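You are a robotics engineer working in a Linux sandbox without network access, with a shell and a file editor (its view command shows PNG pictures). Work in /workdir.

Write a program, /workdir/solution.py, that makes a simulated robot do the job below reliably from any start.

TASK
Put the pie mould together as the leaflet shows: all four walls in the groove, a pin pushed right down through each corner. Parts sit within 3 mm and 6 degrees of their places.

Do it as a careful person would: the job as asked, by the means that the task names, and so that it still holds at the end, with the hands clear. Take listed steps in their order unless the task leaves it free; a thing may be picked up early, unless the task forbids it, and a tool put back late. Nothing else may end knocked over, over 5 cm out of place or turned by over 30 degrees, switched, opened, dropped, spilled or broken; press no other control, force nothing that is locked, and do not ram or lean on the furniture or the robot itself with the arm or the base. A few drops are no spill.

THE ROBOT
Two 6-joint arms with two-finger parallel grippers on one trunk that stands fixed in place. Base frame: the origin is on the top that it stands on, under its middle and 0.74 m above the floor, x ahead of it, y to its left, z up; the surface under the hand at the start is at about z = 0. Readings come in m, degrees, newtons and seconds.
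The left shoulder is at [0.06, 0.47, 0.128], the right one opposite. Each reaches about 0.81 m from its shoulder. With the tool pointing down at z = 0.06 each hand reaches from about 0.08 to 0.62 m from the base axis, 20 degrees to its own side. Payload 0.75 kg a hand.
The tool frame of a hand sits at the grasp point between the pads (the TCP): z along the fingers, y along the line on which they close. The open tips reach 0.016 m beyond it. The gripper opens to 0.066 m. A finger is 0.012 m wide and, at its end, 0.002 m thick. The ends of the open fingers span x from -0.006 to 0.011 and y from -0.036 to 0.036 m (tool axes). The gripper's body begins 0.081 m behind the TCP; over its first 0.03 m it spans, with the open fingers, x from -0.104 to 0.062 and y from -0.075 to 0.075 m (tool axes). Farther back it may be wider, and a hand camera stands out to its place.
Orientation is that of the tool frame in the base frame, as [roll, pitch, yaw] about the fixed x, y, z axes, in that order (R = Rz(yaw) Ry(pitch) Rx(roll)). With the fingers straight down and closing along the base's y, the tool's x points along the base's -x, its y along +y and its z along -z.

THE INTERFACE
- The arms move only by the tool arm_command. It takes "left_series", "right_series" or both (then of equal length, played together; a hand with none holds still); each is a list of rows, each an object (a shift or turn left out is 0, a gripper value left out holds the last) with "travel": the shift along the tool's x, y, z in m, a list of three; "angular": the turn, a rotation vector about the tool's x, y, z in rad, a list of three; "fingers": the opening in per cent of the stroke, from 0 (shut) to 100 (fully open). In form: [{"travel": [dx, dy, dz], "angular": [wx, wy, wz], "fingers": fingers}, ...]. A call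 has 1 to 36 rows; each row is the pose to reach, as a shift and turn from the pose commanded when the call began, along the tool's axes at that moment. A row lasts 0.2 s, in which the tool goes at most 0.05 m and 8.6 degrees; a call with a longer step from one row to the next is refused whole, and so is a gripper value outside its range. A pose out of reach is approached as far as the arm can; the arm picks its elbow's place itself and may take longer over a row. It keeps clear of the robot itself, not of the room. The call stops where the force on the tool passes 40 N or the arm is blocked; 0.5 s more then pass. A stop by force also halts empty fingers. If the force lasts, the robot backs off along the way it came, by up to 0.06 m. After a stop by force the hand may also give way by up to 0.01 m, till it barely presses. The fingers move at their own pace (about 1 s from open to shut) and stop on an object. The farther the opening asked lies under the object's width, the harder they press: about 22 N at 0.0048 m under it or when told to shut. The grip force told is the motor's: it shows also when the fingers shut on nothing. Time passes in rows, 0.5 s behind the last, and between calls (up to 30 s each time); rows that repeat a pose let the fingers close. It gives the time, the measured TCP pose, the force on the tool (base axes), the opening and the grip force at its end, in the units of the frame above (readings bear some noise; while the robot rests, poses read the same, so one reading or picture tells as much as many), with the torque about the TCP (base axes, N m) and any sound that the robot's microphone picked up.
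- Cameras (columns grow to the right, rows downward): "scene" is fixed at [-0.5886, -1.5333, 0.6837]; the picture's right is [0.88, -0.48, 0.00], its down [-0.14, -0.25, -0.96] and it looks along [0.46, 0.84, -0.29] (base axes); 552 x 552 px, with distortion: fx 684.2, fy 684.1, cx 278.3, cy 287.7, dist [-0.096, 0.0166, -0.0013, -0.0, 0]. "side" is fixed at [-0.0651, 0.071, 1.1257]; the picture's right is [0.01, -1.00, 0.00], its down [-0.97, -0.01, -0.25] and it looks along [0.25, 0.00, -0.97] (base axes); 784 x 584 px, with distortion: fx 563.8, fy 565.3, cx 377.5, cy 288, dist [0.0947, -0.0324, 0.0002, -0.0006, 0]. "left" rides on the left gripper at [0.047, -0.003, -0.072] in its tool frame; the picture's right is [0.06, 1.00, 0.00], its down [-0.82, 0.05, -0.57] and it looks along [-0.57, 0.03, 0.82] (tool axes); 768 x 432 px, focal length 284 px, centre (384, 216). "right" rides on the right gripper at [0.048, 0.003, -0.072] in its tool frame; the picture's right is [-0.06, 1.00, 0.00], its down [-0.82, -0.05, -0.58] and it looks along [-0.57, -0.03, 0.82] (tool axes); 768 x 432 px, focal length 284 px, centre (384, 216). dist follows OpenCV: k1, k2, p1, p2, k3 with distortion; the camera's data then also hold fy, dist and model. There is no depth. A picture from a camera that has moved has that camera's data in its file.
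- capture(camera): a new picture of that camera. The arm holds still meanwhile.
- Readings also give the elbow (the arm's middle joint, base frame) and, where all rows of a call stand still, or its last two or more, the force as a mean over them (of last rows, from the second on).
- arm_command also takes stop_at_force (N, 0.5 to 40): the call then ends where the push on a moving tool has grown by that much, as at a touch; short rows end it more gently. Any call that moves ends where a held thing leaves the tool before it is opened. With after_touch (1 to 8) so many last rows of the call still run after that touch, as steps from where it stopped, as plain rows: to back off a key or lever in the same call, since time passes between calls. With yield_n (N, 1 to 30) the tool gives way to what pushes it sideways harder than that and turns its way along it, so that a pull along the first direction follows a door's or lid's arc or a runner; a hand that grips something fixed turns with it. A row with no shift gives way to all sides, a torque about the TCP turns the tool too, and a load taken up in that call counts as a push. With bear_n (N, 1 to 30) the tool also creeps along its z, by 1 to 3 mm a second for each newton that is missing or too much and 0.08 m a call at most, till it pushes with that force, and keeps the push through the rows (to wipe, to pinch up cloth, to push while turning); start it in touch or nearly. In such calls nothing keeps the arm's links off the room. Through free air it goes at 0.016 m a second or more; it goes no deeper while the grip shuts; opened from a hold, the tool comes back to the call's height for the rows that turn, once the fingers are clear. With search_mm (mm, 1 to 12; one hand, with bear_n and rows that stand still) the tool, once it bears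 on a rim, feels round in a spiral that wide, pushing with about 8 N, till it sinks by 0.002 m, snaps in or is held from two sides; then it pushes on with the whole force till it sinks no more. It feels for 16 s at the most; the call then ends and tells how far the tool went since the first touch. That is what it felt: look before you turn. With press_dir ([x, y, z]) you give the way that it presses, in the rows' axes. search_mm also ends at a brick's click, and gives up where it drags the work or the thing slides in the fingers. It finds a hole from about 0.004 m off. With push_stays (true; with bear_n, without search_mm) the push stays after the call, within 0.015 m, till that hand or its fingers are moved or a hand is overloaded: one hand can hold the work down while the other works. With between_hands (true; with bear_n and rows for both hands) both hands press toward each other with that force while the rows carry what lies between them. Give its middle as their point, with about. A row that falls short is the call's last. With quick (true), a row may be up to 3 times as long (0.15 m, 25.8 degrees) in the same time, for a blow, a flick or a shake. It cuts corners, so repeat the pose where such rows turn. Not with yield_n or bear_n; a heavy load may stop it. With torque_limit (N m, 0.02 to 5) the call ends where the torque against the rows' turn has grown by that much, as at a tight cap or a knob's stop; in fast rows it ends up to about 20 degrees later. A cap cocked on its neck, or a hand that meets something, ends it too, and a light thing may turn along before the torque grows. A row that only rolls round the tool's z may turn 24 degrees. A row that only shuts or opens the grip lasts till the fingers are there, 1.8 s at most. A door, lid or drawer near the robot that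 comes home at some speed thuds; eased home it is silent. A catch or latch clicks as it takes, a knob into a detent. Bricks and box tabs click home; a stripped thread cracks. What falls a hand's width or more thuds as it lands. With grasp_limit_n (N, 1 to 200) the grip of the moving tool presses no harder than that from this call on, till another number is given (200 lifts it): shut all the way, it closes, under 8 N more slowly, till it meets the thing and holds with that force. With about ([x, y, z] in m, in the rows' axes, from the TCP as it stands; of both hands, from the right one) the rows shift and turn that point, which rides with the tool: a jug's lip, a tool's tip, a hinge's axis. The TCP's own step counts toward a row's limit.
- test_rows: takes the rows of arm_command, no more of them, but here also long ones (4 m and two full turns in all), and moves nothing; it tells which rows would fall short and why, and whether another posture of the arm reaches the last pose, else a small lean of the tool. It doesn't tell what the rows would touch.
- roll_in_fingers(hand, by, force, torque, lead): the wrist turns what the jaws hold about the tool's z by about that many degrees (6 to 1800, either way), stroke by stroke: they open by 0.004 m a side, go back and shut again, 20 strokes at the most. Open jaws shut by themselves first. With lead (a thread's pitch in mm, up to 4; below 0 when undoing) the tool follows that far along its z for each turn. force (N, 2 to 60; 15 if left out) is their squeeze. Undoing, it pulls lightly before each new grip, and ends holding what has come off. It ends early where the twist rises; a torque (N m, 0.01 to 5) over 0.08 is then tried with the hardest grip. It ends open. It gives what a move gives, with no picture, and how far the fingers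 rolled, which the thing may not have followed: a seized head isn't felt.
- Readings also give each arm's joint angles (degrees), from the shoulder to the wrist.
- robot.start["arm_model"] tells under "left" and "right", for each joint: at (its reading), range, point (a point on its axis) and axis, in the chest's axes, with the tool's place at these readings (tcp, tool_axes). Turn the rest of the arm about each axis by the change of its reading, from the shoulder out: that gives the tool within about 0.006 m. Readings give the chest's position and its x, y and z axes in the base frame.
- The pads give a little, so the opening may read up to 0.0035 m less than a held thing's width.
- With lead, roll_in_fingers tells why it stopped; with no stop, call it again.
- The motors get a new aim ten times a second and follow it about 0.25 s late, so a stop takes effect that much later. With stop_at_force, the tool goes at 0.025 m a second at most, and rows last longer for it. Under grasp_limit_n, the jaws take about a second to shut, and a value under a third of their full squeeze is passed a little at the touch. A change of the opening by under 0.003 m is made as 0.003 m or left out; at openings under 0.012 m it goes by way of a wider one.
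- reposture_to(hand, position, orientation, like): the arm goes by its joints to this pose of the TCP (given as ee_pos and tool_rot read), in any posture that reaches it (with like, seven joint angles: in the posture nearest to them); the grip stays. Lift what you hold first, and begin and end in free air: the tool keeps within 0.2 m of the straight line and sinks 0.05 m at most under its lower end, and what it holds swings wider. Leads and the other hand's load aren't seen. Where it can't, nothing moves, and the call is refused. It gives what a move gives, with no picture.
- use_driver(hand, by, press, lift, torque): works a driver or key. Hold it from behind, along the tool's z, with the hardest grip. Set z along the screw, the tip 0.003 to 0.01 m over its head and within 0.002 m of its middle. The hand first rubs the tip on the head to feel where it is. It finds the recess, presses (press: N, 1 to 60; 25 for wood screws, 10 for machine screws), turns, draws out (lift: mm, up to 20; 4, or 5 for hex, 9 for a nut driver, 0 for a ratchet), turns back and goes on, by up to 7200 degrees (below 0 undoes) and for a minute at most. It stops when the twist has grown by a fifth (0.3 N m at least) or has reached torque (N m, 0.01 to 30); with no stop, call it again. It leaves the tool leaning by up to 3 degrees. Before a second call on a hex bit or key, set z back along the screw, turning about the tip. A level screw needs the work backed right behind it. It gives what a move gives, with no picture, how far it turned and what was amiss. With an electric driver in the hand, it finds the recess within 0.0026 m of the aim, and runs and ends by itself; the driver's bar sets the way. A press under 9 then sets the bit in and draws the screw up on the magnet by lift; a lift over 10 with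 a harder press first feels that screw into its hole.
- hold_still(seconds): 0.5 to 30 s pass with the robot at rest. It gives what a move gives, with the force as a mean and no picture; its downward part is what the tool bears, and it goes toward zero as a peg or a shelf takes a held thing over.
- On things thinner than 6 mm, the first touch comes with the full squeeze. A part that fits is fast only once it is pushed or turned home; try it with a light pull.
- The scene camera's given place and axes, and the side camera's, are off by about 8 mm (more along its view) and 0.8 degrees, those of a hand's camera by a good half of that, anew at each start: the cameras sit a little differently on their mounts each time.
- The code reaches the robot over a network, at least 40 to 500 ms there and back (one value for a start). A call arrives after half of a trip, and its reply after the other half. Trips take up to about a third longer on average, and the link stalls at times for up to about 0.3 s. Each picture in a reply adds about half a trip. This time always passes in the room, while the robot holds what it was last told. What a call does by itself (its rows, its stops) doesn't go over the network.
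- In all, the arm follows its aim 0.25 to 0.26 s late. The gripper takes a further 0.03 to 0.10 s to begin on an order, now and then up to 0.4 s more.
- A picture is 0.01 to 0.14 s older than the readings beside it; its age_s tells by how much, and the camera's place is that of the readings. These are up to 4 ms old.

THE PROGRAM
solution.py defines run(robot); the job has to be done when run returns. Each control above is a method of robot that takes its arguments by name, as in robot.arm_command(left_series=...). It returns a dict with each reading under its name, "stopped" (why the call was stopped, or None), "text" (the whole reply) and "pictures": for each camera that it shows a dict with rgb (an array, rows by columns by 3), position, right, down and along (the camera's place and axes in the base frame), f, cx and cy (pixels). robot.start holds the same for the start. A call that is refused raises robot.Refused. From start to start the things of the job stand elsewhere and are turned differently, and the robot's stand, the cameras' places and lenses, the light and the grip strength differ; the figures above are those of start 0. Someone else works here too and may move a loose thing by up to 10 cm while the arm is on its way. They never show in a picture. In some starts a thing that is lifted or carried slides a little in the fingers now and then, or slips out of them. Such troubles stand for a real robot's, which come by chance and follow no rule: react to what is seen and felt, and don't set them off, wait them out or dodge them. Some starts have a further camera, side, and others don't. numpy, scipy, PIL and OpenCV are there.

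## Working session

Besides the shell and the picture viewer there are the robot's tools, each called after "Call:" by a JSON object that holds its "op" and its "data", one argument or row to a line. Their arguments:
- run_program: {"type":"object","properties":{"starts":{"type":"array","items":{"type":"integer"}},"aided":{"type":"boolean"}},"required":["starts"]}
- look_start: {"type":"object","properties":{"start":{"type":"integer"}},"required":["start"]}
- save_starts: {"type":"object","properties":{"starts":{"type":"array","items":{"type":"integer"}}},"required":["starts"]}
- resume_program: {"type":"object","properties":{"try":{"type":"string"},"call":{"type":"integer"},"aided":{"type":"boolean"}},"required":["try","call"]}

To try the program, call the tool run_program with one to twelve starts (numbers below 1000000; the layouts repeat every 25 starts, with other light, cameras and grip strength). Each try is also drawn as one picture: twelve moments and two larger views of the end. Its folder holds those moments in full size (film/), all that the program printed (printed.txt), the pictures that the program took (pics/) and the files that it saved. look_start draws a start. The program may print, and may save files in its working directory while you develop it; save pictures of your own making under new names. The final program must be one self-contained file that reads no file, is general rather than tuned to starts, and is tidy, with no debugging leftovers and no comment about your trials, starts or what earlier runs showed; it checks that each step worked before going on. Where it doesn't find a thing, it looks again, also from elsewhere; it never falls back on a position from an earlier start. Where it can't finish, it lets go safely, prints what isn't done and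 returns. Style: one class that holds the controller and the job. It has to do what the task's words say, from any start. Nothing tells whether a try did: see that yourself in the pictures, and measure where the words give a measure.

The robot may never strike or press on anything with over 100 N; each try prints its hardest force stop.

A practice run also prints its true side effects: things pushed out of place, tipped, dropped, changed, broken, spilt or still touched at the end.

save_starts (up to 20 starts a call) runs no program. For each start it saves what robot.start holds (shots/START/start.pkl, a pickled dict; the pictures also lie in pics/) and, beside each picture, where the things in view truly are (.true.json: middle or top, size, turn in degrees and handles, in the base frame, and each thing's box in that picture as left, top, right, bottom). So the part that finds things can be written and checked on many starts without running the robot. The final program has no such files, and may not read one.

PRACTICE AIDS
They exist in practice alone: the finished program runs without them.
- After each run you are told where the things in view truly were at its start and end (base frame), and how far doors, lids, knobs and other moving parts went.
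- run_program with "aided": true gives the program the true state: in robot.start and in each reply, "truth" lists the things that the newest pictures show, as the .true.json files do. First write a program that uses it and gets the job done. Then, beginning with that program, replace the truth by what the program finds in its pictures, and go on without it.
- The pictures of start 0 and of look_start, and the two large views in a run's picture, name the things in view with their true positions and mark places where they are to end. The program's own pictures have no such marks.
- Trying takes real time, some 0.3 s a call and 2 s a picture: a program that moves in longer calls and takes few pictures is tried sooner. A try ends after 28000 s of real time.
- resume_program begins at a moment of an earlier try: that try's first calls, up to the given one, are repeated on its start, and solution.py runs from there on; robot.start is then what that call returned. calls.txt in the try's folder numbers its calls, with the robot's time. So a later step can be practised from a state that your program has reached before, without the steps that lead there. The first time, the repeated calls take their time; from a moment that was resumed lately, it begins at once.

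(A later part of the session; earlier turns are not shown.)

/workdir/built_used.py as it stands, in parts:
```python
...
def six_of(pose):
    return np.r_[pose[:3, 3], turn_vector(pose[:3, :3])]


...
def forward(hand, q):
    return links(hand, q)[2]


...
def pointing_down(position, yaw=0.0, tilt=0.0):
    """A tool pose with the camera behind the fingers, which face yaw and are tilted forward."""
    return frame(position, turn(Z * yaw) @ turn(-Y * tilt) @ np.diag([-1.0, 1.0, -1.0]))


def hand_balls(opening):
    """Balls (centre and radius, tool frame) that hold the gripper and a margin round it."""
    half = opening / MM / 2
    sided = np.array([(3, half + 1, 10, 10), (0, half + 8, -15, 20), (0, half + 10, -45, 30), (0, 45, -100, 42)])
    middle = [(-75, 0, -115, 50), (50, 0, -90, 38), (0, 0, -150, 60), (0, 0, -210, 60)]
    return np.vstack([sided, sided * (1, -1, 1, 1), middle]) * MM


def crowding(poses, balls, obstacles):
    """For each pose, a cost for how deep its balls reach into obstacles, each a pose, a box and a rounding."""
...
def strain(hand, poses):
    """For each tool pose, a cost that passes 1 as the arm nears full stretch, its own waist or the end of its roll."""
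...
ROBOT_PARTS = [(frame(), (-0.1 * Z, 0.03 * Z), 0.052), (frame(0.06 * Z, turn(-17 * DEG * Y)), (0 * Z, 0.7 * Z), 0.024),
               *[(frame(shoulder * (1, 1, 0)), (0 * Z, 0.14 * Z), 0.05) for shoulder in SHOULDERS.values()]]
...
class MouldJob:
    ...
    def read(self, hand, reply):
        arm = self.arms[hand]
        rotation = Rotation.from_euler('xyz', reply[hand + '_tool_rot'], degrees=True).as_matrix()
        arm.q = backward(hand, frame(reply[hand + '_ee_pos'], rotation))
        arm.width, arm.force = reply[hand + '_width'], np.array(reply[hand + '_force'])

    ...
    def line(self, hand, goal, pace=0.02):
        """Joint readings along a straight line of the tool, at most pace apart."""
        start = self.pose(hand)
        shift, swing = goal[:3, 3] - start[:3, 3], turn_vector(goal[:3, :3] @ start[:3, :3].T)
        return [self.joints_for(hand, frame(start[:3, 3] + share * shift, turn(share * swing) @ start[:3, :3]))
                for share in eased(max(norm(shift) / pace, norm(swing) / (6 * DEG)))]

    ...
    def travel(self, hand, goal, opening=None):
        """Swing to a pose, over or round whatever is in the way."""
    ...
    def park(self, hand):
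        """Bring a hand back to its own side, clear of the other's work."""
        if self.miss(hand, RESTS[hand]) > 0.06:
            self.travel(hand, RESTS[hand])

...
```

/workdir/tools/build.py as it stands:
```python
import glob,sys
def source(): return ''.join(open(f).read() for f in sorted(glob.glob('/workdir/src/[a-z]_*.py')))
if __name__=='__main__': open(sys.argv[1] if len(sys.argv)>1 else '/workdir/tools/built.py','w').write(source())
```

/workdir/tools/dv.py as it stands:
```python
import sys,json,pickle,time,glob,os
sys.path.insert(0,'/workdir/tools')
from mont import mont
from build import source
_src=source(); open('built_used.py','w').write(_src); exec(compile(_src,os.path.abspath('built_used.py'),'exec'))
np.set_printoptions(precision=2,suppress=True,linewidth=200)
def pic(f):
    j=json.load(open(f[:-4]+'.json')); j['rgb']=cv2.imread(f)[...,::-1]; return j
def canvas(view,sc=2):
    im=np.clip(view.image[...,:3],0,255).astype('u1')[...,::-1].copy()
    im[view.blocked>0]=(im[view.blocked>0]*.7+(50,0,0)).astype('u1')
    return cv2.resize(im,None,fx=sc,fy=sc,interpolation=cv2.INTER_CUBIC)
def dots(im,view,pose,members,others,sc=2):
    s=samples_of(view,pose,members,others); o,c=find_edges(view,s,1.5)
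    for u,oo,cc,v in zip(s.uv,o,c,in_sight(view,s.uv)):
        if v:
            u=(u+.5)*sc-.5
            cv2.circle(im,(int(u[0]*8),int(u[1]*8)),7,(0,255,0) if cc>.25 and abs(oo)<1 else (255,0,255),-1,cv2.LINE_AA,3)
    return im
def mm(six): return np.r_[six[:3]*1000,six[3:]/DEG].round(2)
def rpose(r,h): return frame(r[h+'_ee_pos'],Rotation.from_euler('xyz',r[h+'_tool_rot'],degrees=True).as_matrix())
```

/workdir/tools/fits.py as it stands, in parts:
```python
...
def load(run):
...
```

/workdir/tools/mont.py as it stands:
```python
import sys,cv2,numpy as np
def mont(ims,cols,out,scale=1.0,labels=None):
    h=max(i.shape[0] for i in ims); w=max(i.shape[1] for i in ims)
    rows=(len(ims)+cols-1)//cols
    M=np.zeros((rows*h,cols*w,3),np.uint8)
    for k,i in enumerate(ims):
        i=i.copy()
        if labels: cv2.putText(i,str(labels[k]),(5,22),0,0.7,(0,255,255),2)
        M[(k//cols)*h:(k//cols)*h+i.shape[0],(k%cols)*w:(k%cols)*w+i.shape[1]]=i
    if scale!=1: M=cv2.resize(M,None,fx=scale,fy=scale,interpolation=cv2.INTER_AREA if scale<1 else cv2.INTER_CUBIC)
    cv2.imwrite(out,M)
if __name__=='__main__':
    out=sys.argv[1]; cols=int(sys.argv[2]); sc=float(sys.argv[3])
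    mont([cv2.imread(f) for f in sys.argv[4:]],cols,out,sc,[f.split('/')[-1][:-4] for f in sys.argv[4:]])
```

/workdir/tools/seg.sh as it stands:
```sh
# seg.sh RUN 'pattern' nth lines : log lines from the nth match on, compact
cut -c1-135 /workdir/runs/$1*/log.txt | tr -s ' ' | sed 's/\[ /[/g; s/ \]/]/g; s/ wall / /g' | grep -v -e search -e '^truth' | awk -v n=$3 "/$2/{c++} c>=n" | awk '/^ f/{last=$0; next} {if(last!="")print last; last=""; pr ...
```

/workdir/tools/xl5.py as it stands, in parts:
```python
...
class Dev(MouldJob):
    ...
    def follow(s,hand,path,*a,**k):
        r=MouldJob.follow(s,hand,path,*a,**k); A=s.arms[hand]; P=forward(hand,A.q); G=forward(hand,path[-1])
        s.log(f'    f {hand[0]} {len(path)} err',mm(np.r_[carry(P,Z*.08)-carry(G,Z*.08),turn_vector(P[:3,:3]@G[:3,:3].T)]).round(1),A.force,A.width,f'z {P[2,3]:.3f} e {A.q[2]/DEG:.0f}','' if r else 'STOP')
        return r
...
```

Call:
{"op": "run_program", "data": {
  "starts": [72],
  "aided": true
}}

```text
start 72: the program ran to its end; ended at 19 s after 9 calls; force stops 0; side effects: none; picture: runs/029_start72/film.png
truly, at the start (base frame, m): mould base middle [0.19, 0.116, 0.007], turned -4.0 degrees; short mould wall middle [0.189, -0.179, 0.052], turned -98.0 degrees; long mould wall middle [0.186, 0.377, 0.052], turned -109.0 degrees; short mould wall middle [0.249, -0.188, 0.052], turned -98.0 degrees; long mould wall middle [0.243, 0.357, 0.052], turned -109.0 degrees; corner pin middle [0.1, -0.13, 0.058], turned -118.0 degrees; corner pin middle [0.077, -0.169, 0.058], turned -118.0 degrees; corner pin middle [0.055, -0.208, 0.058], turned -118.0 degrees; corner pin middle [0.033, -0.25, 0.058], turned -118.0 degrees; wide rack middle [0.214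, 0.367, 0.015], turned -109.0 degrees; narrow rack middle [0.219, -0.184, 0.015], turned -98.0 degrees
truly, at the end (base frame, m): mould base middle [0.19, 0.116, 0.007], turned -4.0 degrees; short mould wall middle [0.189, -0.179, 0.052], turned -98.0 degrees; long mould wall middle [0.186, 0.377, 0.052], turned -109.0 degrees; short mould wall middle [0.249, -0.188, 0.052], turned -98.0 degrees; long mould wall middle [0.243, 0.357, 0.052], turned -109.0 degrees; corner pin middle [0.1, -0.13, 0.058], turned -118.0 degrees; corner pin middle [0.077, -0.169, 0.058], turned -118.0 degrees; corner pin middle [0.055, -0.208, 0.058], turned -118.0 degrees; corner pin middle [0.033, -0.25, 0.058], turned -118.0 degrees; narrow rack middle [0.219, -0.184, 0.015], turned -98.0 degrees; pin block middle [0.067, -0.19, 0.018], turned -118.0 degrees; leaflet middle [0.437, 0.018, 0.133], turned -83.0 degrees; wide rack middle [0.214, 0.367, 0.015], turned -109.0 degrees
dict_keys(['stopped', 'right hand would fall short', 'truth', 'pictures']) right hand would fall short: row 1 (row 1: the arm would meet the robot's body; short by 0.015 m and 5.0 degrees; no clear posture reaches the last pose from here; it does with the tool turned by [15.0, -3.0, 0.0] degrees about the base axes)
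dict_keys(['stopped', 'every row is in reach', 'truth', 'pictures']) every row is in reach
dict_keys(['stopped', 'right hand would fall short', 'truth', 'pictures']) right hand would fall short: row 1 (row 1: joint 6 at its end (1 is at the shoulder); short by 0.03 m and 7.0 degrees; no clear posture reaches the last pose from here; it does with the tool turned by [5.0, 14.0, 0.0] degrees about the base axes)
dict_keys(['stopped', 'right hand would fall short', 'truth', 'pictures']) right hand would fall short: row 1 (row 1: the arm is stretched; short by 0.169 m and 22.0 degrees; no clear posture reaches the last pose from here)
AC None []
AC None []
```

```bash
cd /workdir; cat > tools/x9.py <<'E'
from xl5 import *
class T(Dev):
    def build(s):
        rng=np.random.default_rng(1); out=[]
        for h in HANDS: s.follow(h,s.line(h,RESTS[h]))
        for h in HANDS:
            s.travel(h,pointing_down((.2,SIDES[h]*.2,.25),-SIDES[h]*90*DEG))
            n=0
            while n<700:
                r=rng.uniform(.04,.2); a=rng.uniform(-110,110)*DEG
                P=pointing_down((r*math.cos(a),r*math.sin(a),rng.uniform(.02,.22)),rng.uniform(-math.pi,math.pi),rng.choice([0,0,10,20])*DEG)
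                if strain(h,P)>.6: continue
                st=six_of(inv(forward(h,s.arms[h].aim))@P).tolist(); n+=1
                out.append((h,P,s.robot.test_rows(**{h+'_series':[{'travel':st[:3],'angular':st[3:]}]})['text']))
            s.park(h)
        pickle.dump(out,open('reach.pkl','wb'))
        h='right'
        s.travel(h,pointing_down((.13,-.06,.2),170*DEG))
        old=s.robot.arm_command
        def ac(**k):
            r=old(**k); print('AC',r['stopped'],[k for k in r if '_' not in k],[l for l in r['text'].split('\n') if 'short' in l and 'wall' not in l]); return r
        class R: 
            arm_command=staticmethod(ac); Refused=s.robot.Refused
        s.robot=R
        s.follow(h,s.line(h,pointing_down((.04,-.04,.13),170*DEG),.01))
        s.follow(h,s.line(h,pointing_down((.15,-.06,.2),170*DEG),.01))
        raise SystemExit
def run(robot):
    try: T(robot).run()
    except SystemExit: pass
E
python -c "import solution"; sh tools/seg.sh 028_start60 '>> seat_pin' 3 30;  sh tools/seg.sh 028_start60 '>> seat_pin' 4 30
```

```text
>> seat_pin right pin 3
 f r 14 err [-3.2 -0.3 -1.6 -0. 0.4 0.3] [-1.1 -3.4 -1.3] 0.0028 z 0.202 e 81 
 o97 r base m 0.68 n 33 |x| 0.4 d [-1.3 1.2 -0. 0.2 0.2 0.] 
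 o97 r pin 3 m 0.55 n 85 |x| 0.7 d [-0.3 0.4 0.3 0.2 -0.2 -0.] 
REL pin 3 [-68.4 28.3 103.6 0.3 -0.4 0.2]
 f r 9 err [-0.8 -0.3 -0.5 0.1 0. 0.6] [-2.4 -4.1 -1.9] 0.0028 z 0.192 e 59 
 o98 r base m 0.78 n 2 |x| 0.1 d [0. -0.2 -0. -0. -0. -0.] BAD
 f r 4 err [0.3 0.9 -1.2 -0.4 0.1 -0.1] [0.3 1.7 1.2] 0.0028 z 0.180 e 60 
 o99 r base m 0.78 n 4 |x| 0.2 d [-0.3 -0.2 0. -0. 0. -0.1] BAD
 o99 r long 2 m 0.68 n 38 |x| 0.3 d [-0.3 0.5 0.2 0. 0. -0.2] 
 o99 r pin 3 m 0.46 n 85 |x| 0.8 d [-0. 0.1 0. 0. -0. -0.1] 
REL long 2 [0.2 0. 0. -0.2 -0. 0.]
REL pin 3 [0.2 -0.7 81.7 0.3 0.3 -0.1]
 f r 3 err [0.2 -0.1 -0.3 -0. -0.1 -0.] [-0.4 -0.3 -0.4] 0.0028 z 0.178 e 61 
 trim [0.2 -0.2 -2.8 -0.5 -0.1 -0.1]
 f r 7 err [-1.2 0.7 -1.4 -0.2 0.3 -0.1] [1. 4.4 1.] 0.0028 z 0.165 e 63 
 o100 r base m 0.64 n 6 |x| 0.3 d [-0.5 0.4 0.2 0.1 0.1 0.1] BAD
 f r 9 err [0.7 -0.1 -0.5 -0.2 0.2 -0.4] [1.2 3.9 1.1] 0.0028 z 0.147 e 67 
 o101 r base m 0.64 n 21 |x| 0.1 d [-0. 0.1 0. 0. 0. 0.1] 
 f r 10 err [-0.8 -0.8 -5.2 -0.5 0.2 0.1] [0.1 0.8 1.5] 0.0028 z 0.123 e 70 
 o102 r base m 0.66 n 27 |x| 0.2 d [-0.1 -0. 0.1 0.1 0.1 -0.] 
 f r 14 err [-0.4 3.4 4.1 0.7 0.2 -0.] [0.6 -0.3 10.8] 0.0028 z 0.098 e 74 
 o103 r base m 0.57 n 32 |x| 0.6 d [-0.4 -1. 0.3 -0.1 0. 0.] 
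 grip r (0.016,) 0.0161 [-0.4 -0.7 5.4]
 f r 7 err [-2.2 -0.2 -6.3 -0.4 0.3 0.3] [1.5 0. -2.1] 0.0157 z 0.125 e 69 
 o104 r base m 0.63 n 26 |x| 0.6 d [0.3 0.8 0. 0.2 -0. 0.2] 
 o104 r pin 3 m 0.42 n 50 |x| 0.6 d [-0. -0.2 -1.2 0. -0.2 -1.3] 
REL pin 3 [-0.1 -0.1 -1. 0. -0.1 -1.2]
>> fetch right pin 4
 f r 15 err [-0.7 1.6 -2. 0.1 -0. -0.4] [-0.2 2.9 0.1] 0.0248 z 0.186 e 95 
>> seat_pin right pin 4
 f r 10 err [-1.8 0.5 0.1 0.1 0.2 -0.4] [-1.8 -2.4 -2.2] 0.0028 z 0.209 e 89 
 o109 r base m 0.53 n 118 |x| 0.3 d [0.6 0.6 0. 0.1 -0.1 -0.2] 
 o109 r pin 4 m 0.61 n 61 |x| 0.3 d [0.2 0.1 0. 0.1 -0.2 -0.1] 
REL pin 4 [12. -24.8 105.2 0.2 -0.2 -0.3]
 f r 5 err [1.1 0.3 1.2 0.1 0.1 0.] [1.9 3. 0.7] 0.0028 z 0.200 e 96 
 o110 r base m 0.57 n 91 |x| 0.3 d [0.2 -0.4 0.2 0. -0.1 -0.1] 
 f r 5 err [0.8 -0.2 -0.5 -0. -0.2 0.3] [-0.6 0.8 1.8] 0.0028 z 0.187 e 99 
 o111 r base m 0.55 n 93 |x| 0.6 d [-0.7 -0.6 0. 0. -0. -0.] 
 o111 r long 1 m 0.25 n 32 |x| 0.8 d [-0.1 -0. 0.2 0.9 -0.1 0.1] BAD
 o111 r pin 4 m 0.46 n 66 |x| 0.7 d [0.1 -0.1 -0.2 -0. 0.1 0.] 
REL long 1 [-0.4 -0. 0. -0.3 -0. -0.]
REL pin 4 [0. 1.2 82.2 -0.3 0.2 0.3]
 f r 3 err [0.2 0.1 -0.9 0.1 -0. 0.2] [0.6 -0.9 0.2] 0.0028 z 0.184 e 99 
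 trim [0.2 0.2 -3.4 -0. -0.4 0.1]
 f r 7 err [-2.3 -0.7 -0.2 0. 0.3 0.2] [0. 0.2 0.7] 0.0028 z 0.172 e 101 
 o112 r base m 0.59 n 87 |x| 0.4 d [0.3 0.4 -0.1 0.2 -0. 0.1] 
 f r 10 err [-0.6 -1.4 0.4 -0.2 0.1 0.1] [-0.6 0. 0.2] 0.0028 z 0.154 e 104 
 o113 r base m 0.57 n 85 |x| 0.4 d [0.2 -0.2 -0.2 0.1 -0. -0.1] 
 f r 11 err [1.2 6.1 12.5 1.7 -0.4 0.1] [-1.3 -0.9 17.4] 0.0032 z 0.146 e 105 
 o114 r base m 0.58 n 87 |x| 0.2 d [0.1 -0.4 -0.1 -0. 0. -0.1] 
 f r 30 err [-0.1 1.2 0.6 0.3 0.2 -0.1] [-0.9 2.5 1.4] 0.0028 z 0.134 e 106 
 o115 r base m 0.59 n 81 |x| 0.2 d [0. -0. 0.2 -0. -0. -0.] 
 f r 16 err [-0.6 1.2 2.2 0.2 0.1 -0.1] [0.3 1.3 2.2] 0.0028 z 0.102 e 110 
 o116 r base m 0.61 n 74 |x| 0.2 d [-0.2 0.3 -0. 0. 0. 0.] 
 grip r (0.016,) 0.0157 [0.8 0.4 1.3]
 f r 8 err [-0.5 -0.8 0.8 -0.1 0. 0.2] [-0.6 0. -0.9] 0.0157 z 0.141 e 105 
 o117 r base m 0.56 n 92 |x| 0.5 d [0.2 0.5 -0.4 0.1 -0. -0.] 
 o117 r pin 4 m 0.43 n 49 |x| 0.4 d [0.1 -0.3 -0.1 0.2 0.1 0.1] 
REL pin 4 [0.1 -0.3 -0.2 0.2 0.1 0.1]
```

Call:
{"op": "run_program", "data": {
  "starts": [72]
}}

```text
start 72: the program ran to its end; ended at 307 s after 1410 calls; force stops 0; side effects: none; picture: runs/030_start72/film.png
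truly, at the start (base frame, m): mould base middle [0.19, 0.116, 0.007], turned -4.0 degrees; short mould wall middle [0.189, -0.179, 0.052], turned -98.0 degrees; long mould wall middle [0.186, 0.377, 0.052], turned -109.0 degrees; short mould wall middle [0.249, -0.188, 0.052], turned -98.0 degrees; long mould wall middle [0.243, 0.357, 0.052], turned -109.0 degrees; corner pin middle [0.1, -0.13, 0.058], turned -118.0 degrees; corner pin middle [0.077, -0.169, 0.058], turned -118.0 degrees; corner pin middle [0.055, -0.208, 0.058], turned -118.0 degrees; corner pin middle [0.033, -0.25, 0.058], turned -118.0 degrees; wide rack middle [0.214, 0.367, 0.015], turned -109.0 degrees; narrow rack middle [0.219, -0.184, 0.015], turned -98.0 degrees
truly, at the end (base frame, m): mould base middle [0.19, 0.116, 0.007], turned -4.0 degrees; short mould wall middle [0.189, -0.179, 0.052], turned -98.0 degrees; long mould wall middle [0.186, 0.377, 0.052], turned -109.0 degrees; short mould wall middle [0.249, -0.188, 0.052], turned -98.0 degrees; long mould wall middle [0.243, 0.357, 0.052], turned -109.0 degrees; corner pin middle [0.1, -0.13, 0.058], turned -118.0 degrees; corner pin middle [0.077, -0.169, 0.058], turned -118.0 degrees; corner pin middle [0.055, -0.208, 0.058], turned -118.0 degrees; corner pin middle [0.033, -0.25, 0.058], turned -118.0 degrees; narrow rack middle [0.219, -0.184, 0.015], turned -98.0 degrees; pin block middle [0.067, -0.19, 0.018], turned -118.0 degrees; leaflet middle [0.437, 0.018, 0.133], turned -83.0 degrees; wide rack middle [0.214, 0.367, 0.015], turned -109.0 degrees
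AC None ['stopped', 'text', 'clock', 'right hand out of reach, approached as far as the arm can', "right joints allow a turn about the tool's z of", 'chest position', 'chest axes', 'pictures'] ["right hand out of reach, approached as far as the arm can: row 9 (row 9: the arm would meet the robot's body; short by 0.004 m and 0.0 degrees)"]
AC None ['stopped', 'text', 'clock', "right joints allow a turn about the tool's z of", 'chest position', 'chest axes', 'pictures'] []
```

```bash
cd /workdir; sh tools/seg.sh 028_start60 '>> seat_pin' 1 34; python - <<'E'
import pickle,re,collections
d=pickle.load(open('/workdir/runs/030_start72/reach.pkl','rb'))
print(collections.Counter(re.sub(r'[\d.]+','',t.split(';')[0]) for h,P,t in d))
E
```

```text
>> seat_pin right pin 1
 f r 17 err [-1.3 -0.8 -2.7 -0.2 0.5 0.7] [-1.4 -4.1 -1.9] 0.0028 z 0.203 e 74 
 o70 r base m 0.78 n 88 |x| 0.7 d [-0.4 -0.2 -0.7 -0.2 0.1 0.1] 
 o70 r pin 1 m 0.52 n 74 |x| 0.3 d [0.3 0.1 -0.3 0.1 -0.2 -0.1] 
REL pin 1 [-71.2 -24.8 102.7 0.7 -0.2 0.4]
 f r 3 err [0.5 0.8 0.2 0. -0.3 -0.1] [1.1 6.4 0.9] 0.0028 z 0.195 e 57 
 o71 r base m 0.70 n 36 |x| 0.6 d [-0.8 -1.2 -0.1 -0.1 0.1 0.] 
 o71 r short 1 m 0.66 n 55 |x| 0.2 d [0. 0. -0. 0. 0.1 0.] 
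 o71 r long 1 m 0.77 n 52 |x| 0.1 d [0. 0. 0. -0.3 -0. -0.] 
REL short 1 [0.6 0. 0. 0. 0. 0.]
REL long 1 [-0.4 -0. 0. -0.3 -0. -0.]
 f r 5 err [-0.6 -0.9 0. 0.2 -0.2 0.2] [0.2 5.2 1.1] 0.0028 z 0.183 e 61 
 o72 r base m 0.70 n 41 |x| 0.5 d [0.7 -0.3 -0.2 -0. -0. 0.2] 
 o72 r long 1 m 0.72 n 51 |x| 0.1 d [0.1 0.1 0. 0. 0. -0.] 
 o72 r pin 1 m 0.40 n 75 |x| 0.7 d [-0.1 0.2 -0.1 0.1 0.1 -0.] 
REL long 1 [-0.4 -0. 0. -0.3 -0. -0.]
REL pin 1 [-1.9 2.2 83. -0.2 0. 0.1]
 f r 3 err [0.3 -0.3 0.4 0. 0.2 -0.] [-0.7 -1.1 -0.5] 0.0028 z 0.184 e 61 
 trim [0.2 -0.3 1.1 0.4 -0.1 -0.]
 f r 9 err [1. 7.6 8.8 1.8 -0.1 -0.2] [-0.4 2.1 7.9] 0.0028 z 0.176 e 62 
 o73 r base m 0.61 n 38 |x| 0.3 d [-0.5 -0.2 0. -0. 0.1 0.] 
 o73 r short 1 m 0.65 n 58 |x| 0.6 d [-0. -0.1 0.3 -1.6 -0.2 0.] 
REL short 1 [0.6 -0. 0. -1.6 -0. 0.]
 f r 30 err [0.6 3.5 2.1 0.5 -0.4 0.4] [0.4 1.6 1.3] 0.0028 z 0.170 e 62 
 o74 r base m 0.51 n 44 |x| 0.6 d [0.1 1. 0.3 0.1 0. -0.] 
 o74 r short 1 m 0.70 n 59 |x| 0.9 d [1. 0. -0. 0.2 0.2 -0.] 
REL short 1 [1.5 0. 0. 0.1 0. 0.]
 f r 10 err [3. 4.3 2. 1. -0.3 -0.2] [0.7 1.7 0.7] 0.0028 z 0.152 e 66 
 o75 r base m 0.50 n 45 |x| 0.8 d [0.8 1.3 -0.2 0.2 -0.1 -0.1] 
 o75 r short 1 m 0.69 n 61 |x| 1.3 d [1.4 -0.1 0.4 0. 0.1 0.1] 
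REL short 1 [2.9 0. 0. -0. 0. 0.]
 f r 11 err [0.4 4.9 5.4 1. -0. -0.1] [0.6 1.1 2.] 0.0028 z 0.136 e 68 
 o76 r base m 0.46 n 46 |x| 0.6 d [-1.1 0.3 0. 0. 0.1 -0.] 
 o76 r short 1 m 0.65 n 65 |x| 1.0 d [-0. 0. 0.2 2.5 -0.2 0.3] 
Counter({'every row is in reach': 1060, "right hand would fall short: row  (row : the arm would meet the robot's body": 171, "left hand would fall short: row  (row : the arm would meet the robot's body": 169})
```

```bash
cd /workdir; python - <<'E'
import sys,cv2,glob
sys.path.insert(0,'tools')
from mont import mont
ns=[70,71,72,73,74,75,76,77]
mont([cv2.imread(f'runs/028_start60/o{n:03d}.jpg')[0:400,570:970] for n in ns],4,'view/a.png',0.85,ns)
E
```

```text
(no output)
```

View /workdir/view/a.png

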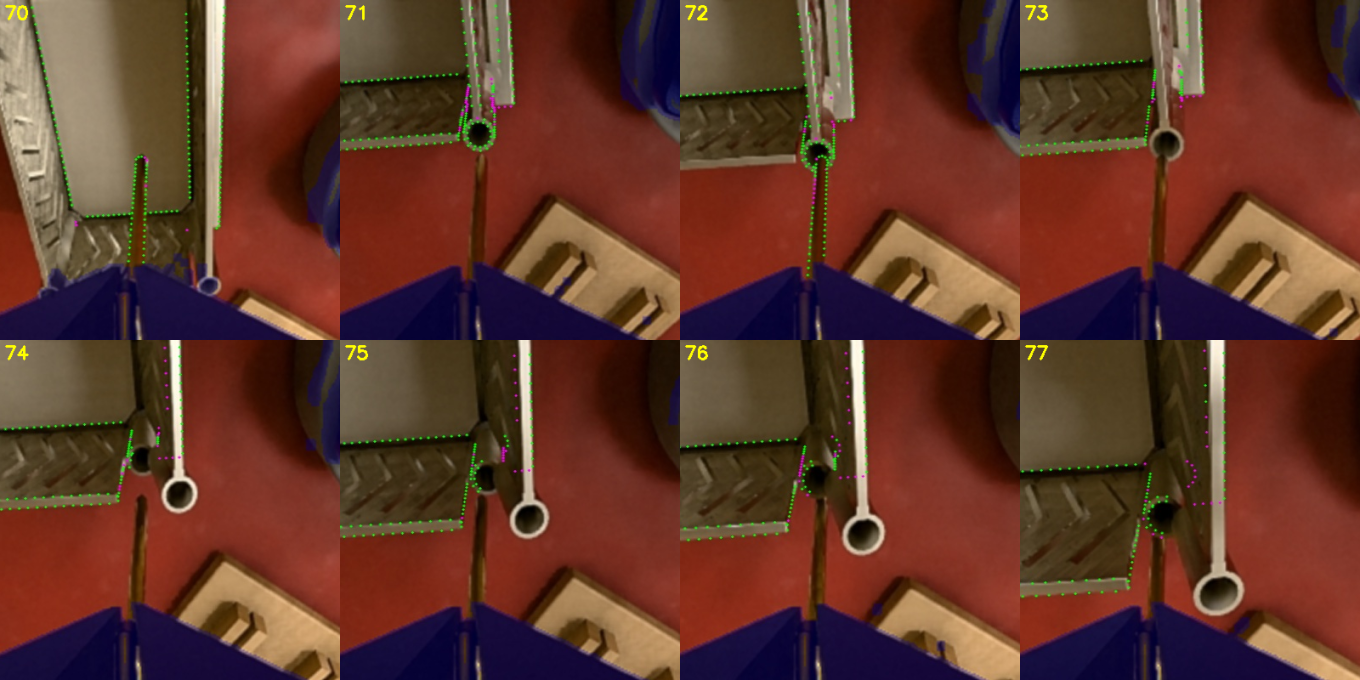

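```bash
cd /workdir; cat > tools/pins.py <<'E'
import sys,glob,re,pickle,numpy as np
# per pin attempt: tool tilt, facing, elbow, and (err xyz, Fz) after each lowering
for d in sorted(glob.glob(f'/workdir/runs/{sys.argv[1]}*'),key=lambda d:int(d.split('start')[1])):
    T=open(d+'/log.txt').read(); k=0
    for seg in T.split('>> ')[1:]:
        if not seg.startswith('seat_pin') or 'trim' not in seg: continue
        k+=1
        if k>5: break
        pre,post=seg.split('   trim',1); n=re.findall(r'o(\d+) ',pre)[-1]; out=''
        L=post.split('   grip')[0].split('!!')[0].split('\n')
        for l in L:
            m=re.match(r'\s+f . (\d+) err \[([^\]]*)\] \[([^\]]*)\].* e (\d+)',l)
            if m:
                e=[float(x) for x in m[2].split()]; f=[float(x) for x in m[3].split()]
                out+=f" {'~' if m[1]=='30' else ''}({np.hypot(e[0],e[1]):.0f},{e[2]:.0f}|{f[2]:.0f})"; el=m[4]
        print(d.split('start')[1],seg.split('\n')[0][9:].replace(' pin ',''),'o'+n,'e'+el,out,(re.findall('!! SETBACK (.*)',seg) or [''])[0][:22])
E
python tools/pins.py 028
```

```text
60 right1 o72 e74  (8,9|8) ~(4,2|1) (5,2|1) (5,5|2) (8,11|10) ~(4,-0|4) 
60 right2 o87 e100  (1,1|1) (1,-1|1) (2,-0|1) (2,4|12) 
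60 right3 o99 e74  (1,-1|1) (1,-0|1) (1,-5|2) (3,4|11) 
60 right4 o111 e110  (2,-0|1) (2,0|0) (6,12|17) ~(1,1|1) (1,2|2) 
64 left1 o67 e112  (3,-1|1) (2,-0|2) (2,-1|1) (0,2|9) 
64 left2 o80 e79  (2,2|1) (2,6|1) (2,2|1) (3,3|6) 
64 left3 o92 e100  (1,-1|1) (2,-1|-0) (2,-1|1) (1,3|11) 
64 left4 o104 e76  (5,-4|1) (5,-4|2) (5,-4|1) (2,9|16) ~(3,8|14) pin 4 does not go down
64 left4 o112 e70  (2,5|12) (5,19|18) ~(4,18|17) pin 4 does not go down
65 right1 o75 e80  (3,5|0) (3,2|1) (3,4|1) (4,4|2) 
65 right2 o88 e117  (1,1|1) (0,-1|0) (1,1|2) (1,4|12) 
65 right3 o100 e82  (1,1|1) (0,1|1) (1,-0|2) (1,2|6) 
65 right4 o112 e117  (1,-1|1) (1,-1|-0) (2,-0|1) (3,3|11) 
66 left1 o89 e118  (1,2|2) (1,2|2) (1,2|1) (0,3|1) 
66 left2 o102 e74  (0,-1|0) (1,0|3) (1,-2|-0) (2,2|9) 
66 left3 o114 e109  (1,-0|2) (2,-0|1) (1,-0|1) (1,2|9) 
66 left4 o126 e76  (1,-0|1) (0,-2|1) (0,-2|2) (0,1|2) 
69 left1 o79 e110  (0,1|1) short wall 1 has tippe
71 left1 o75 e108  (4,5|11) (8,8|12) short wall 1 has tippe
72 right1 o77 e72  (0,1|-0) (1,2|1) (0,3|1) (2,4|8) 
72 right2 o90 e90  (1,-1|1) (1,-0|1) (2,-0|1) (1,14|1) ~(0,13|1) pin 2 does not go down
72 right2 o99 e80  (0,16|2) ~(1,18|1) pin 2 does not go down
72 right2 o105 e93  (2,0|1) (3,1|0) (2,1|1) (2,3|4) 
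72 right3 o117 e81  (6,9|11) ~(4,8|9) pin 3 does not go down
73 right1 o73 e89  (1,1|0) (2,2|1) (2,1|2) (2,19|1) ~(2,22|1) pin 1 does not go down
73 right1 o82 e77  (20,25|1) ~(20,22|1) pin 1 does not go down
73 right1 o88 e77  (19,27|1) ~(20,26|2) pin 1 does not go down
73 right1 o94 e77  (19,26|1) ~(19,24|1) pin 1 does not go down
73 right1 o100 e77  (19,24|0) ~(20,28|1) pin 1 does not go down
74 right1 o67 e82  (1,2|2) (1,2|2) (1,0|1) (0,3|2) 
74 right2 o80 e115  (1,3|0) (2,2|1) (2,2|1) (3,3|0) 
74 right3 o92 e78  (1,-2|1) (1,1|1) (1,-3|1) (1,0|5) 
74 right4 o104 e126  (1,2|1) (1,-1|2) (1,-0|0) (1,1|8) 
```

```bash
cd /workdir; python - <<'E'
import sys,cv2,glob
sys.path.insert(0,'tools')
from mont import mont
L=[(69,78),(69,79),(69,80),(71,73),(71,75),(71,76),(72,115),(72,117),(72,118),(64,104),(64,105),(64,112)]
mont([cv2.imread(f'runs/028_start{s}/o{n:03d}.jpg')[40:400,600:940] for s,n in L],6,'view/a.png',0.75,[f'{s}:{n}' for s,n in L])
E
sh tools/seg.sh 028_start69 '>> seat_pin' 1 22 | grep -v ' base '; sh tools/seg.sh 028_start71 '>> seat_pin' 1 24| grep -v ' base '
```

```text
>> seat_pin left pin 1
 f l 8 err [-0. 1.4 -1.2 0.7 -0.2 -0.2] [-0.3 2.6 -1.6] 0.0029 z 0.210 e 98 
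 o77 l pin 1 m 0.61 n 84 |x| 0.7 d [-0.2 -0. -1.3 0. -0.8 0.1] 
REL pin 1 [-9.8 -24.8 103.3 0. -1.7 0.]
 f l 5 err [-1. 1.7 -0.1 0.2 0.5 0.2] [1.9 -1.9 0.9] 0.0029 z 0.202 e 106 
 o78 l short 1 m 0.60 n 65 |x| 0.2 d [-0.2 0. -0. 0.4 -0. 0.] 
 o78 l long 1 m 0.46 n 113 |x| 0.3 d [-0.2 -0. -0.1 -0.3 -0. 0.1] 
REL short 1 [1.1 0. -0. 0.3 -0. -0.]
REL long 1 [0.3 0. -0. -0.3 -0. 0.]
 f l 4 err [-1.1 -1. -0.1 -0.1 0.3 0.2] [0.6 -0.3 0.1] 0.0029 z 0.190 e 108 
 o79 l long 1 m 0.47 n 114 |x| 0.4 d [-0. 0.1 0.1 -0.1 0. -0.] 
 o79 l pin 1 m 0.52 n 76 |x| 1.3 d [-0.3 0.1 -0.7 -0.1 -0.3 0.1] 
REL long 1 [0.2 0. -0. -0.4 -0. 0.]
REL pin 1 [-1.6 2.2 82.1 0.2 -0.1 0.3]
 f l 3 err [-0. 0.1 -0.1 0. -0. 0.1] [0.4 -0.9 -1.] 0.0029 z 0.187 e 108 
 trim [0. 0.1 -3.5 0.7 -0.3 0.1]
 f l 7 err [0.2 0. 0.6 0.1 -0. -0.2] [0.6 -2.3 0.8] 0.0029 z 0.176 e 110 
 o80 l short 1 m 0.67 n 82 |x| 1.6 d [-0.1 -0. -0. -5.4 -0. -0.] 
>> seat_pin left pin 1
 f l 19 err [0.6 0.7 -4.9 0.5 -0.7 0.2] [0. -2.4 -0.2] 0.0029 z 0.209 e 101 
 o73 l pin 1 m 0.61 n 71 |x| 0.6 d [-0.9 -0.1 -1.5 -0. -0.4 0.1] 
REL pin 1 [-11.4 -27. 99.1 -0.9 -0.6 0.6]
 f l 5 err [0.6 1.3 1.1 0.1 -0.1 0.] [0. -2.4 0.7] 0.0029 z 0.206 e 102 
 o74 l short 1 m 0.60 n 64 |x| 0.5 d [0.2 0.1 0.1 -0.2 0. 0.2] 
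 o74 l long 1 m 0.62 n 104 |x| 0.9 d [-0.3 -0.2 0.2 -0.3 0.1 0.3] 
REL short 1 [-0.9 0. 0. -0.1 0. 0.]
REL long 1 [0.7 0. 0. -0.2 0. 0.1]
 f l 5 err [-0.2 -0.3 0.1 -0.3 0.2 0.] [0.6 -1.1 1.3] 0.0029 z 0.193 e 104 
 o75 l long 1 m 0.63 n 103 |x| 0.8 d [-0.1 -0.2 -0.1 0.1 -0. 0.2] 
 o75 l pin 1 m 0.57 n 67 |x| 0.5 d [-2. 0. -0.9 -0. 0.5 0.] 
REL long 1 [0.7 -0. 0. -0.1 -0. 0.2]
REL pin 1 [-1. 1.9 82.1 0.3 0.6 0.1]
 f l 3 err [0.2 -0.1 -1.6 -0. -0. 0.1] [0.4 -0.8 1.1] 0.0029 z 0.191 e 105 
 trim [0.1 -0.1 -2.6 -0.3 0.1 0.]
 f l 7 err [-3.8 -2.2 5.4 -0.7 0.5 -0.4] [-0.9 -0.5 11.1] 0.0029 z 0.184 e 106 
 o76 l short 1 m 0.60 n 64 |x| 0.4 d [-0.1 0.1 0.1 0.2 -0. 0.1] 
REL short 1 [-0.9 0. 0. 0.2 -0. 0.]
 f l 12 err [3.1 -7.5 7.8 -1.7 -0.5 -0.2] [-0.9 -2. 12.2] 0.0029 z 0.169 e 108 
```

View /workdir/view/a.png

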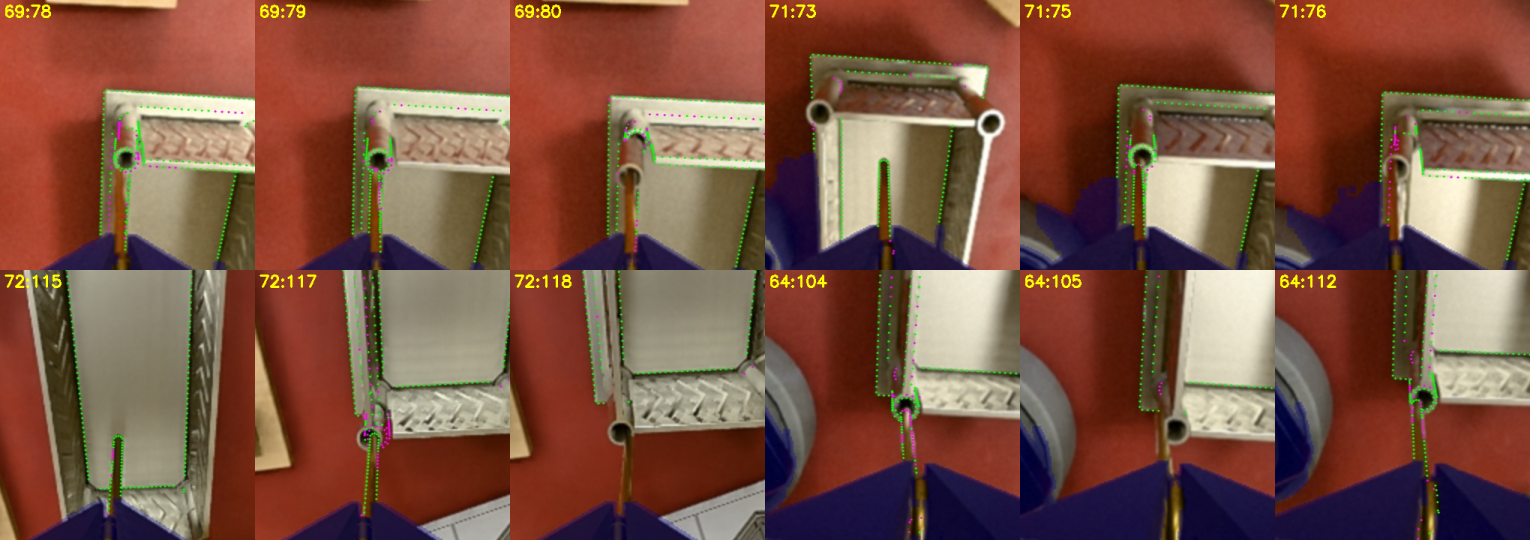

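```bash
cd /workdir; cat tools/fits.py; python - <<'E'
import sys,cv2,glob
sys.path.insert(0,'tools')
from mont import mont
L=[(64,102),(64,103),(64,104),(64,105),(72,115),(72,116),(72,117),(72,118)]
ims=[]
for s,n in L:
    im=cv2.imread(f'runs/028_start{s}/o{n:03d}.jpg'); ims.append(im[130:400,670:850])
mont(ims,8,'view/a.png',1.1,[f'{s}:{n}' for s,n in L])
E
sh tools/seg.sh 028_start64 '>> seat_pin' 4 22 | grep -v ' base '; sh tools/seg.sh 028_start72 '>> seat_pin' 5 16| grep -v ' base '
```

```text
from dv import *
def load(run):
    recs=[]; f=open(f'/workdir/runs/{run}/fits.pkl','rb')
    while True:
        try: recs.append(pickle.load(f))
        except EOFError: break
    pics={}
    for j in glob.glob(f'/workdir/runs/{run}/pics/*.json'):
        if 'true' in j: continue
        d=json.load(open(j)); pics[j[:-5]+'.png']=np.array(d['position'])
    for r in recs:
        r['run']=run; r['file']=min((k for k in pics if r['cam'].split()[0] in k.split('/')[-1]),key=lambda k:norm(pics[k]-r['at']))
    return recs
def view_of(r): return make_view(pic(r['file']))
>> seat_pin left pin 4
 f l 19 err [-0.7 1.2 -4.9 0.7 0.2 0.2] [-0.8 4.2 -2.1] 0.003 z 0.213 e 72 
 o102 l pin 4 m 0.57 n 66 |x| 0.5 d [-0.5 -0. -1.7 -0. -0.2 0.3] 
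REL pin 4 [71.2 -22.6 97.8 0.7 -0.6 0.6]
 f l 9 err [0.7 -0.9 -0.8 0.3 -0.2 0.] [-0.2 5. -2.6] 0.003 z 0.210 e 58 
 f l 4 err [0.9 0.2 0.6 0.2 -0.3 -0.] [1.7 -4.3 2.5] 0.003 z 0.199 e 61 
 o104 l long 1 m 0.59 n 59 |x| 0.6 d [0.6 -0.1 -0.3 0. 0.2 -0.2] 
 o104 l pin 4 m 0.28 n 66 |x| 0.5 d [-0.1 0. -0.2 0. -0.1 0.2] BAD
REL long 1 [0.2 0. -0. 0.1 0. -0.]
REL pin 4 [0.6 0.4 83.5 -0.1 -0.5 0.]
 f l 3 err [-0.5 1. 0.3 0.2 -0.1 -0.] [0.6 -3.6 0.3] 0.003 z 0.198 e 62 
 trim [-0.5 1. -1.2 0.2 -0.5 -0.]
 f l 8 err [-2. 4.6 -3.5 0.9 0.4 0.2] [0.3 -3.2 1.3] 0.003 z 0.180 e 65 
 f l 8 err [-0.8 4.8 -4.5 0.9 0.3 -0.1] [0.4 -1. 1.9] 0.003 z 0.162 e 68 
 f l 9 err [-1.1 5.2 -3.8 0.9 0.3 0.] [0.4 -0.3 1.4] 0.003 z 0.142 e 71 
 f l 15 err [-0.2 1.7 9. -0.3 0.2 0.] [0.3 1.4 16.] 0.0032 z 0.121 e 75 
>> seat_pin right pin 3
 f r 16 err [-0.1 5.6 -3.4 -0.2 0.5 0.5] [-1.2 -4. -1.6] 0.003 z 0.206 e 69 
 o115 r pin 3 m 0.61 n 71 |x| 0.8 d [-0. 0.3 0.3 0.2 0. -0.3] 
REL pin 3 [-72.3 30.3 101.8 -0.3 0.4 0.1]
 f r 9 err [-2. 0.7 0.8 0.2 0.3 -0.4] [0.8 3.3 0.7] 0.003 z 0.200 e 77 
 f r 5 err [-0.8 -0.3 -1.5 0.2 0.2 -0.1] [0.7 1.5 0.6] 0.003 z 0.185 e 80 
 o117 r long 2 m 0.28 n 68 |x| 0.3 d [0.1 -0. -0.1 0.2 0.1 0.] BAD
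 o117 r pin 3 m 0.53 n 74 |x| 1.0 d [-0.8 0.5 -1.1 0.3 1. -0.2] 
REL long 2 [-0.2 -0. 0. 0.4 0. -0.1]
REL pin 3 [-2.1 -0.3 80.5 0.4 1.2 -0.3]
 f r 3 err [-0.6 0.3 -1. 0. 0.3 -0.2] [-1.5 -1.7 -1.5] 0.003 z 0.183 e 80 
 trim [-0.7 0.3 -4.5 0.4 1.2 -0.2]
 f r 7 err [4.3 4.6 9.2 1.5 -0.8 0.1] [0.2 1.5 11.1] 0.003 z 0.182 e 81 
```

View /workdir/view/a.png

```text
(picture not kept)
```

```bash
cd /workdir
cat > tools/t30.py <<'E'
from dv import *
import re
d=pickle.load(open('/workdir/runs/030_start72/reach.pkl','rb'))
P=np.array([p for h,p,t in d]); bad=np.array(['short' in t for h,p,t in d])
c=crowding(P,hand_balls(.034),ROBOT_PARTS)
for lo,hi in ((0,1e-9),(1e-9,.1),(.1,.5),(.5,1),(1,2),(2,4),(4,99)): m=(c>=lo)&(c<hi); print(lo,hi,m.sum(),bad[m].sum())
for i in np.where(bad&(c<.5))[0][:14]:
    h,p,t=d[i]; print(h[0],(p[:3,3]*1000).round(),'yaw %.0f tilt %.0f'%(math.degrees(math.atan2(-p[1,0],-p[0,0])),math.degrees(math.acos(-p[2,2]))),'c %.2f'%c[i],re.findall(r'short by ([\d.]+)',t))
E
python tools/t30.py; tail -22 runs/028_start69/log.txt | cut -c1-125 | tr -s ' ' | grep -v -e search -e truth; rm -f built_used.py
```

```text
0 1e-09 968 14
1e-09 0.1 20 5
0.1 0.5 51 13
0.5 1 23 9
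1 2 34 16
2 4 46 36
4 99 258 247
l [ 31. -29. 170.] yaw -122 tilt 20 c 0.00 ['0.009']
l [ 1. 77. 76.] yaw 173 tilt 20 c 0.00 ['0.008']
l [-7. 80. 84.] yaw 22 tilt 0 c 0.45 ['0.01']
l [ 45. -11. 151.] yaw -63 tilt 0 c 0.00 ['0.01']
l [  10. -126.   21.] yaw -139 tilt 20 c 0.00 ['0.13']
l [ 38. -24. 152.] yaw -122 tilt 10 c 0.00 ['0.014']
l [ 65. -10.  93.] yaw -83 tilt 0 c 0.32 ['0.014']
l [  5. -47. 166.] yaw -143 tilt 20 c 0.40 ['0.038']
l [59. -1. 72.] yaw -128 tilt 0 c 0.32 ['0.014']
l [ 61. -47.  62.] yaw -70 tilt 10 c 0.20 ['0.038']
l [ 16.  56. 121.] yaw 2 tilt 0 c 0.42 ['0.01']
l [37. 46. 72.] yaw -85 tilt 10 c 0.12 ['0.006']
l [90. 15. 41.] yaw -82 tilt 0 c 0.00 ['0.008']
l [ 48.  23. 123.] yaw -50 tilt 0 c 0.29 ['0.011']
 o106 l pin 1 m 0.55 n 92 |x| 0.4 d [-0.1 0. 0.1 0. 0. -0.1] 
 f l 7 err [ 0.1 -0.2 0.8 -0.2 0. 0.2] [ 0.2 -0.6 0.6] 0.0029 z 0.145 e 115 
 o107 l pin block m 0.60 n 133 |x| 0.2 d [ 0.4 -0.1 0.1 -0. -0.1 0. ] 
 o107 l pin 1 m 0.53 n 95 |x| 0.3 d [-0. 0. 0.1 0. 0.1 -0.1] 
 f l 3 err [ 19.3 -6. -2.1 8.8 33.6 -145.9] [-0.7 0.3 -0.6] 0.0029 z 0.144 e 115 
 f l 3 err [ 13.2 19.4 3.8 8. 33.9 -145.4] [ 0. -0.4 -0.2] 0.0029 z 0.144 e 115 
 f l 3 err [ 11.8 22. 5.1 7.3 34.6 -146.8] [0.4 0. 0.5] 0.0029 z 0.144 e 115 
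 f l 3 err [ 10.7 24. 5.8 7. 35. -147.1] [ 0.5 -0.4 0.1] 0.0029 z 0.144 e 115 
 f l 3 err [ 10.1 24.1 6.5 7.2 35.4 -147.6] [0.5 1.3 0.4] 0.0029 z 0.144 e 115 
 f l 3 err [ 10.5 22.8 6.1 7. 35.1 -147.4] [ 0.3 -0.6 -0.7] 0.0029 z 0.144 e 115 
 f l 3 err [ 10.6 23.7 6.1 6.9 35.1 -147.1] [ 0.3 1.1 -1.2] 0.0029 z 0.144 e 115 
 f l 3 err [ 11.4 24. 6.1 7.2 35.3 -147.4] [-1.2 -0.6 -0.8] 0.0029 z 0.144 e 115 
 f l 3 err [ 10.6 24.2 6.4 7. 35.4 -147.5] [ 0. 0.9 -1.5] 0.0029 z 0.144 e 115 
 f l 3 err [ 10.9 24. 6.3 7. 35.3 -147.4] [-0.4 -0.8 -0.8] 0.0029 z 0.144 e 115 
 f l 3 err [ 11.3 23. 5.8 7. 34.9 -147.4] [ 0.4 -0.3 0.2] 0.0029 z 0.144 e 115 
 f l 3 err [ 11.1 24.2 6.7 7. 35.2 -147.2] [ 0.8 -0.2 0.6] 0.0029 z 0.144 e 115 
 f l 3 err [ 11.5 24.3 6.2 7.2 35.1 -147.2] [ 0.5 1.2 -0.2] 0.0029 z 0.144 e 115 
 f l 3 err [ 11.5 23.1 5.9 7.2 34.8 -147.4] [ 0.4 -0.2 -0.3] 0.0029 z 0.144 e 115 
 trim [ -6.9 19.4 3.2 9.2 0.8 -144.3]
 f l 27 err [ -40.1 0.1 -1.5 7.1 34.9 -146.6] [-0.4 3.6 -0.8] 0.0029 z 0.112 e 94 
!! SETBACK row 1 steps farther than a row can; nothing moved
```

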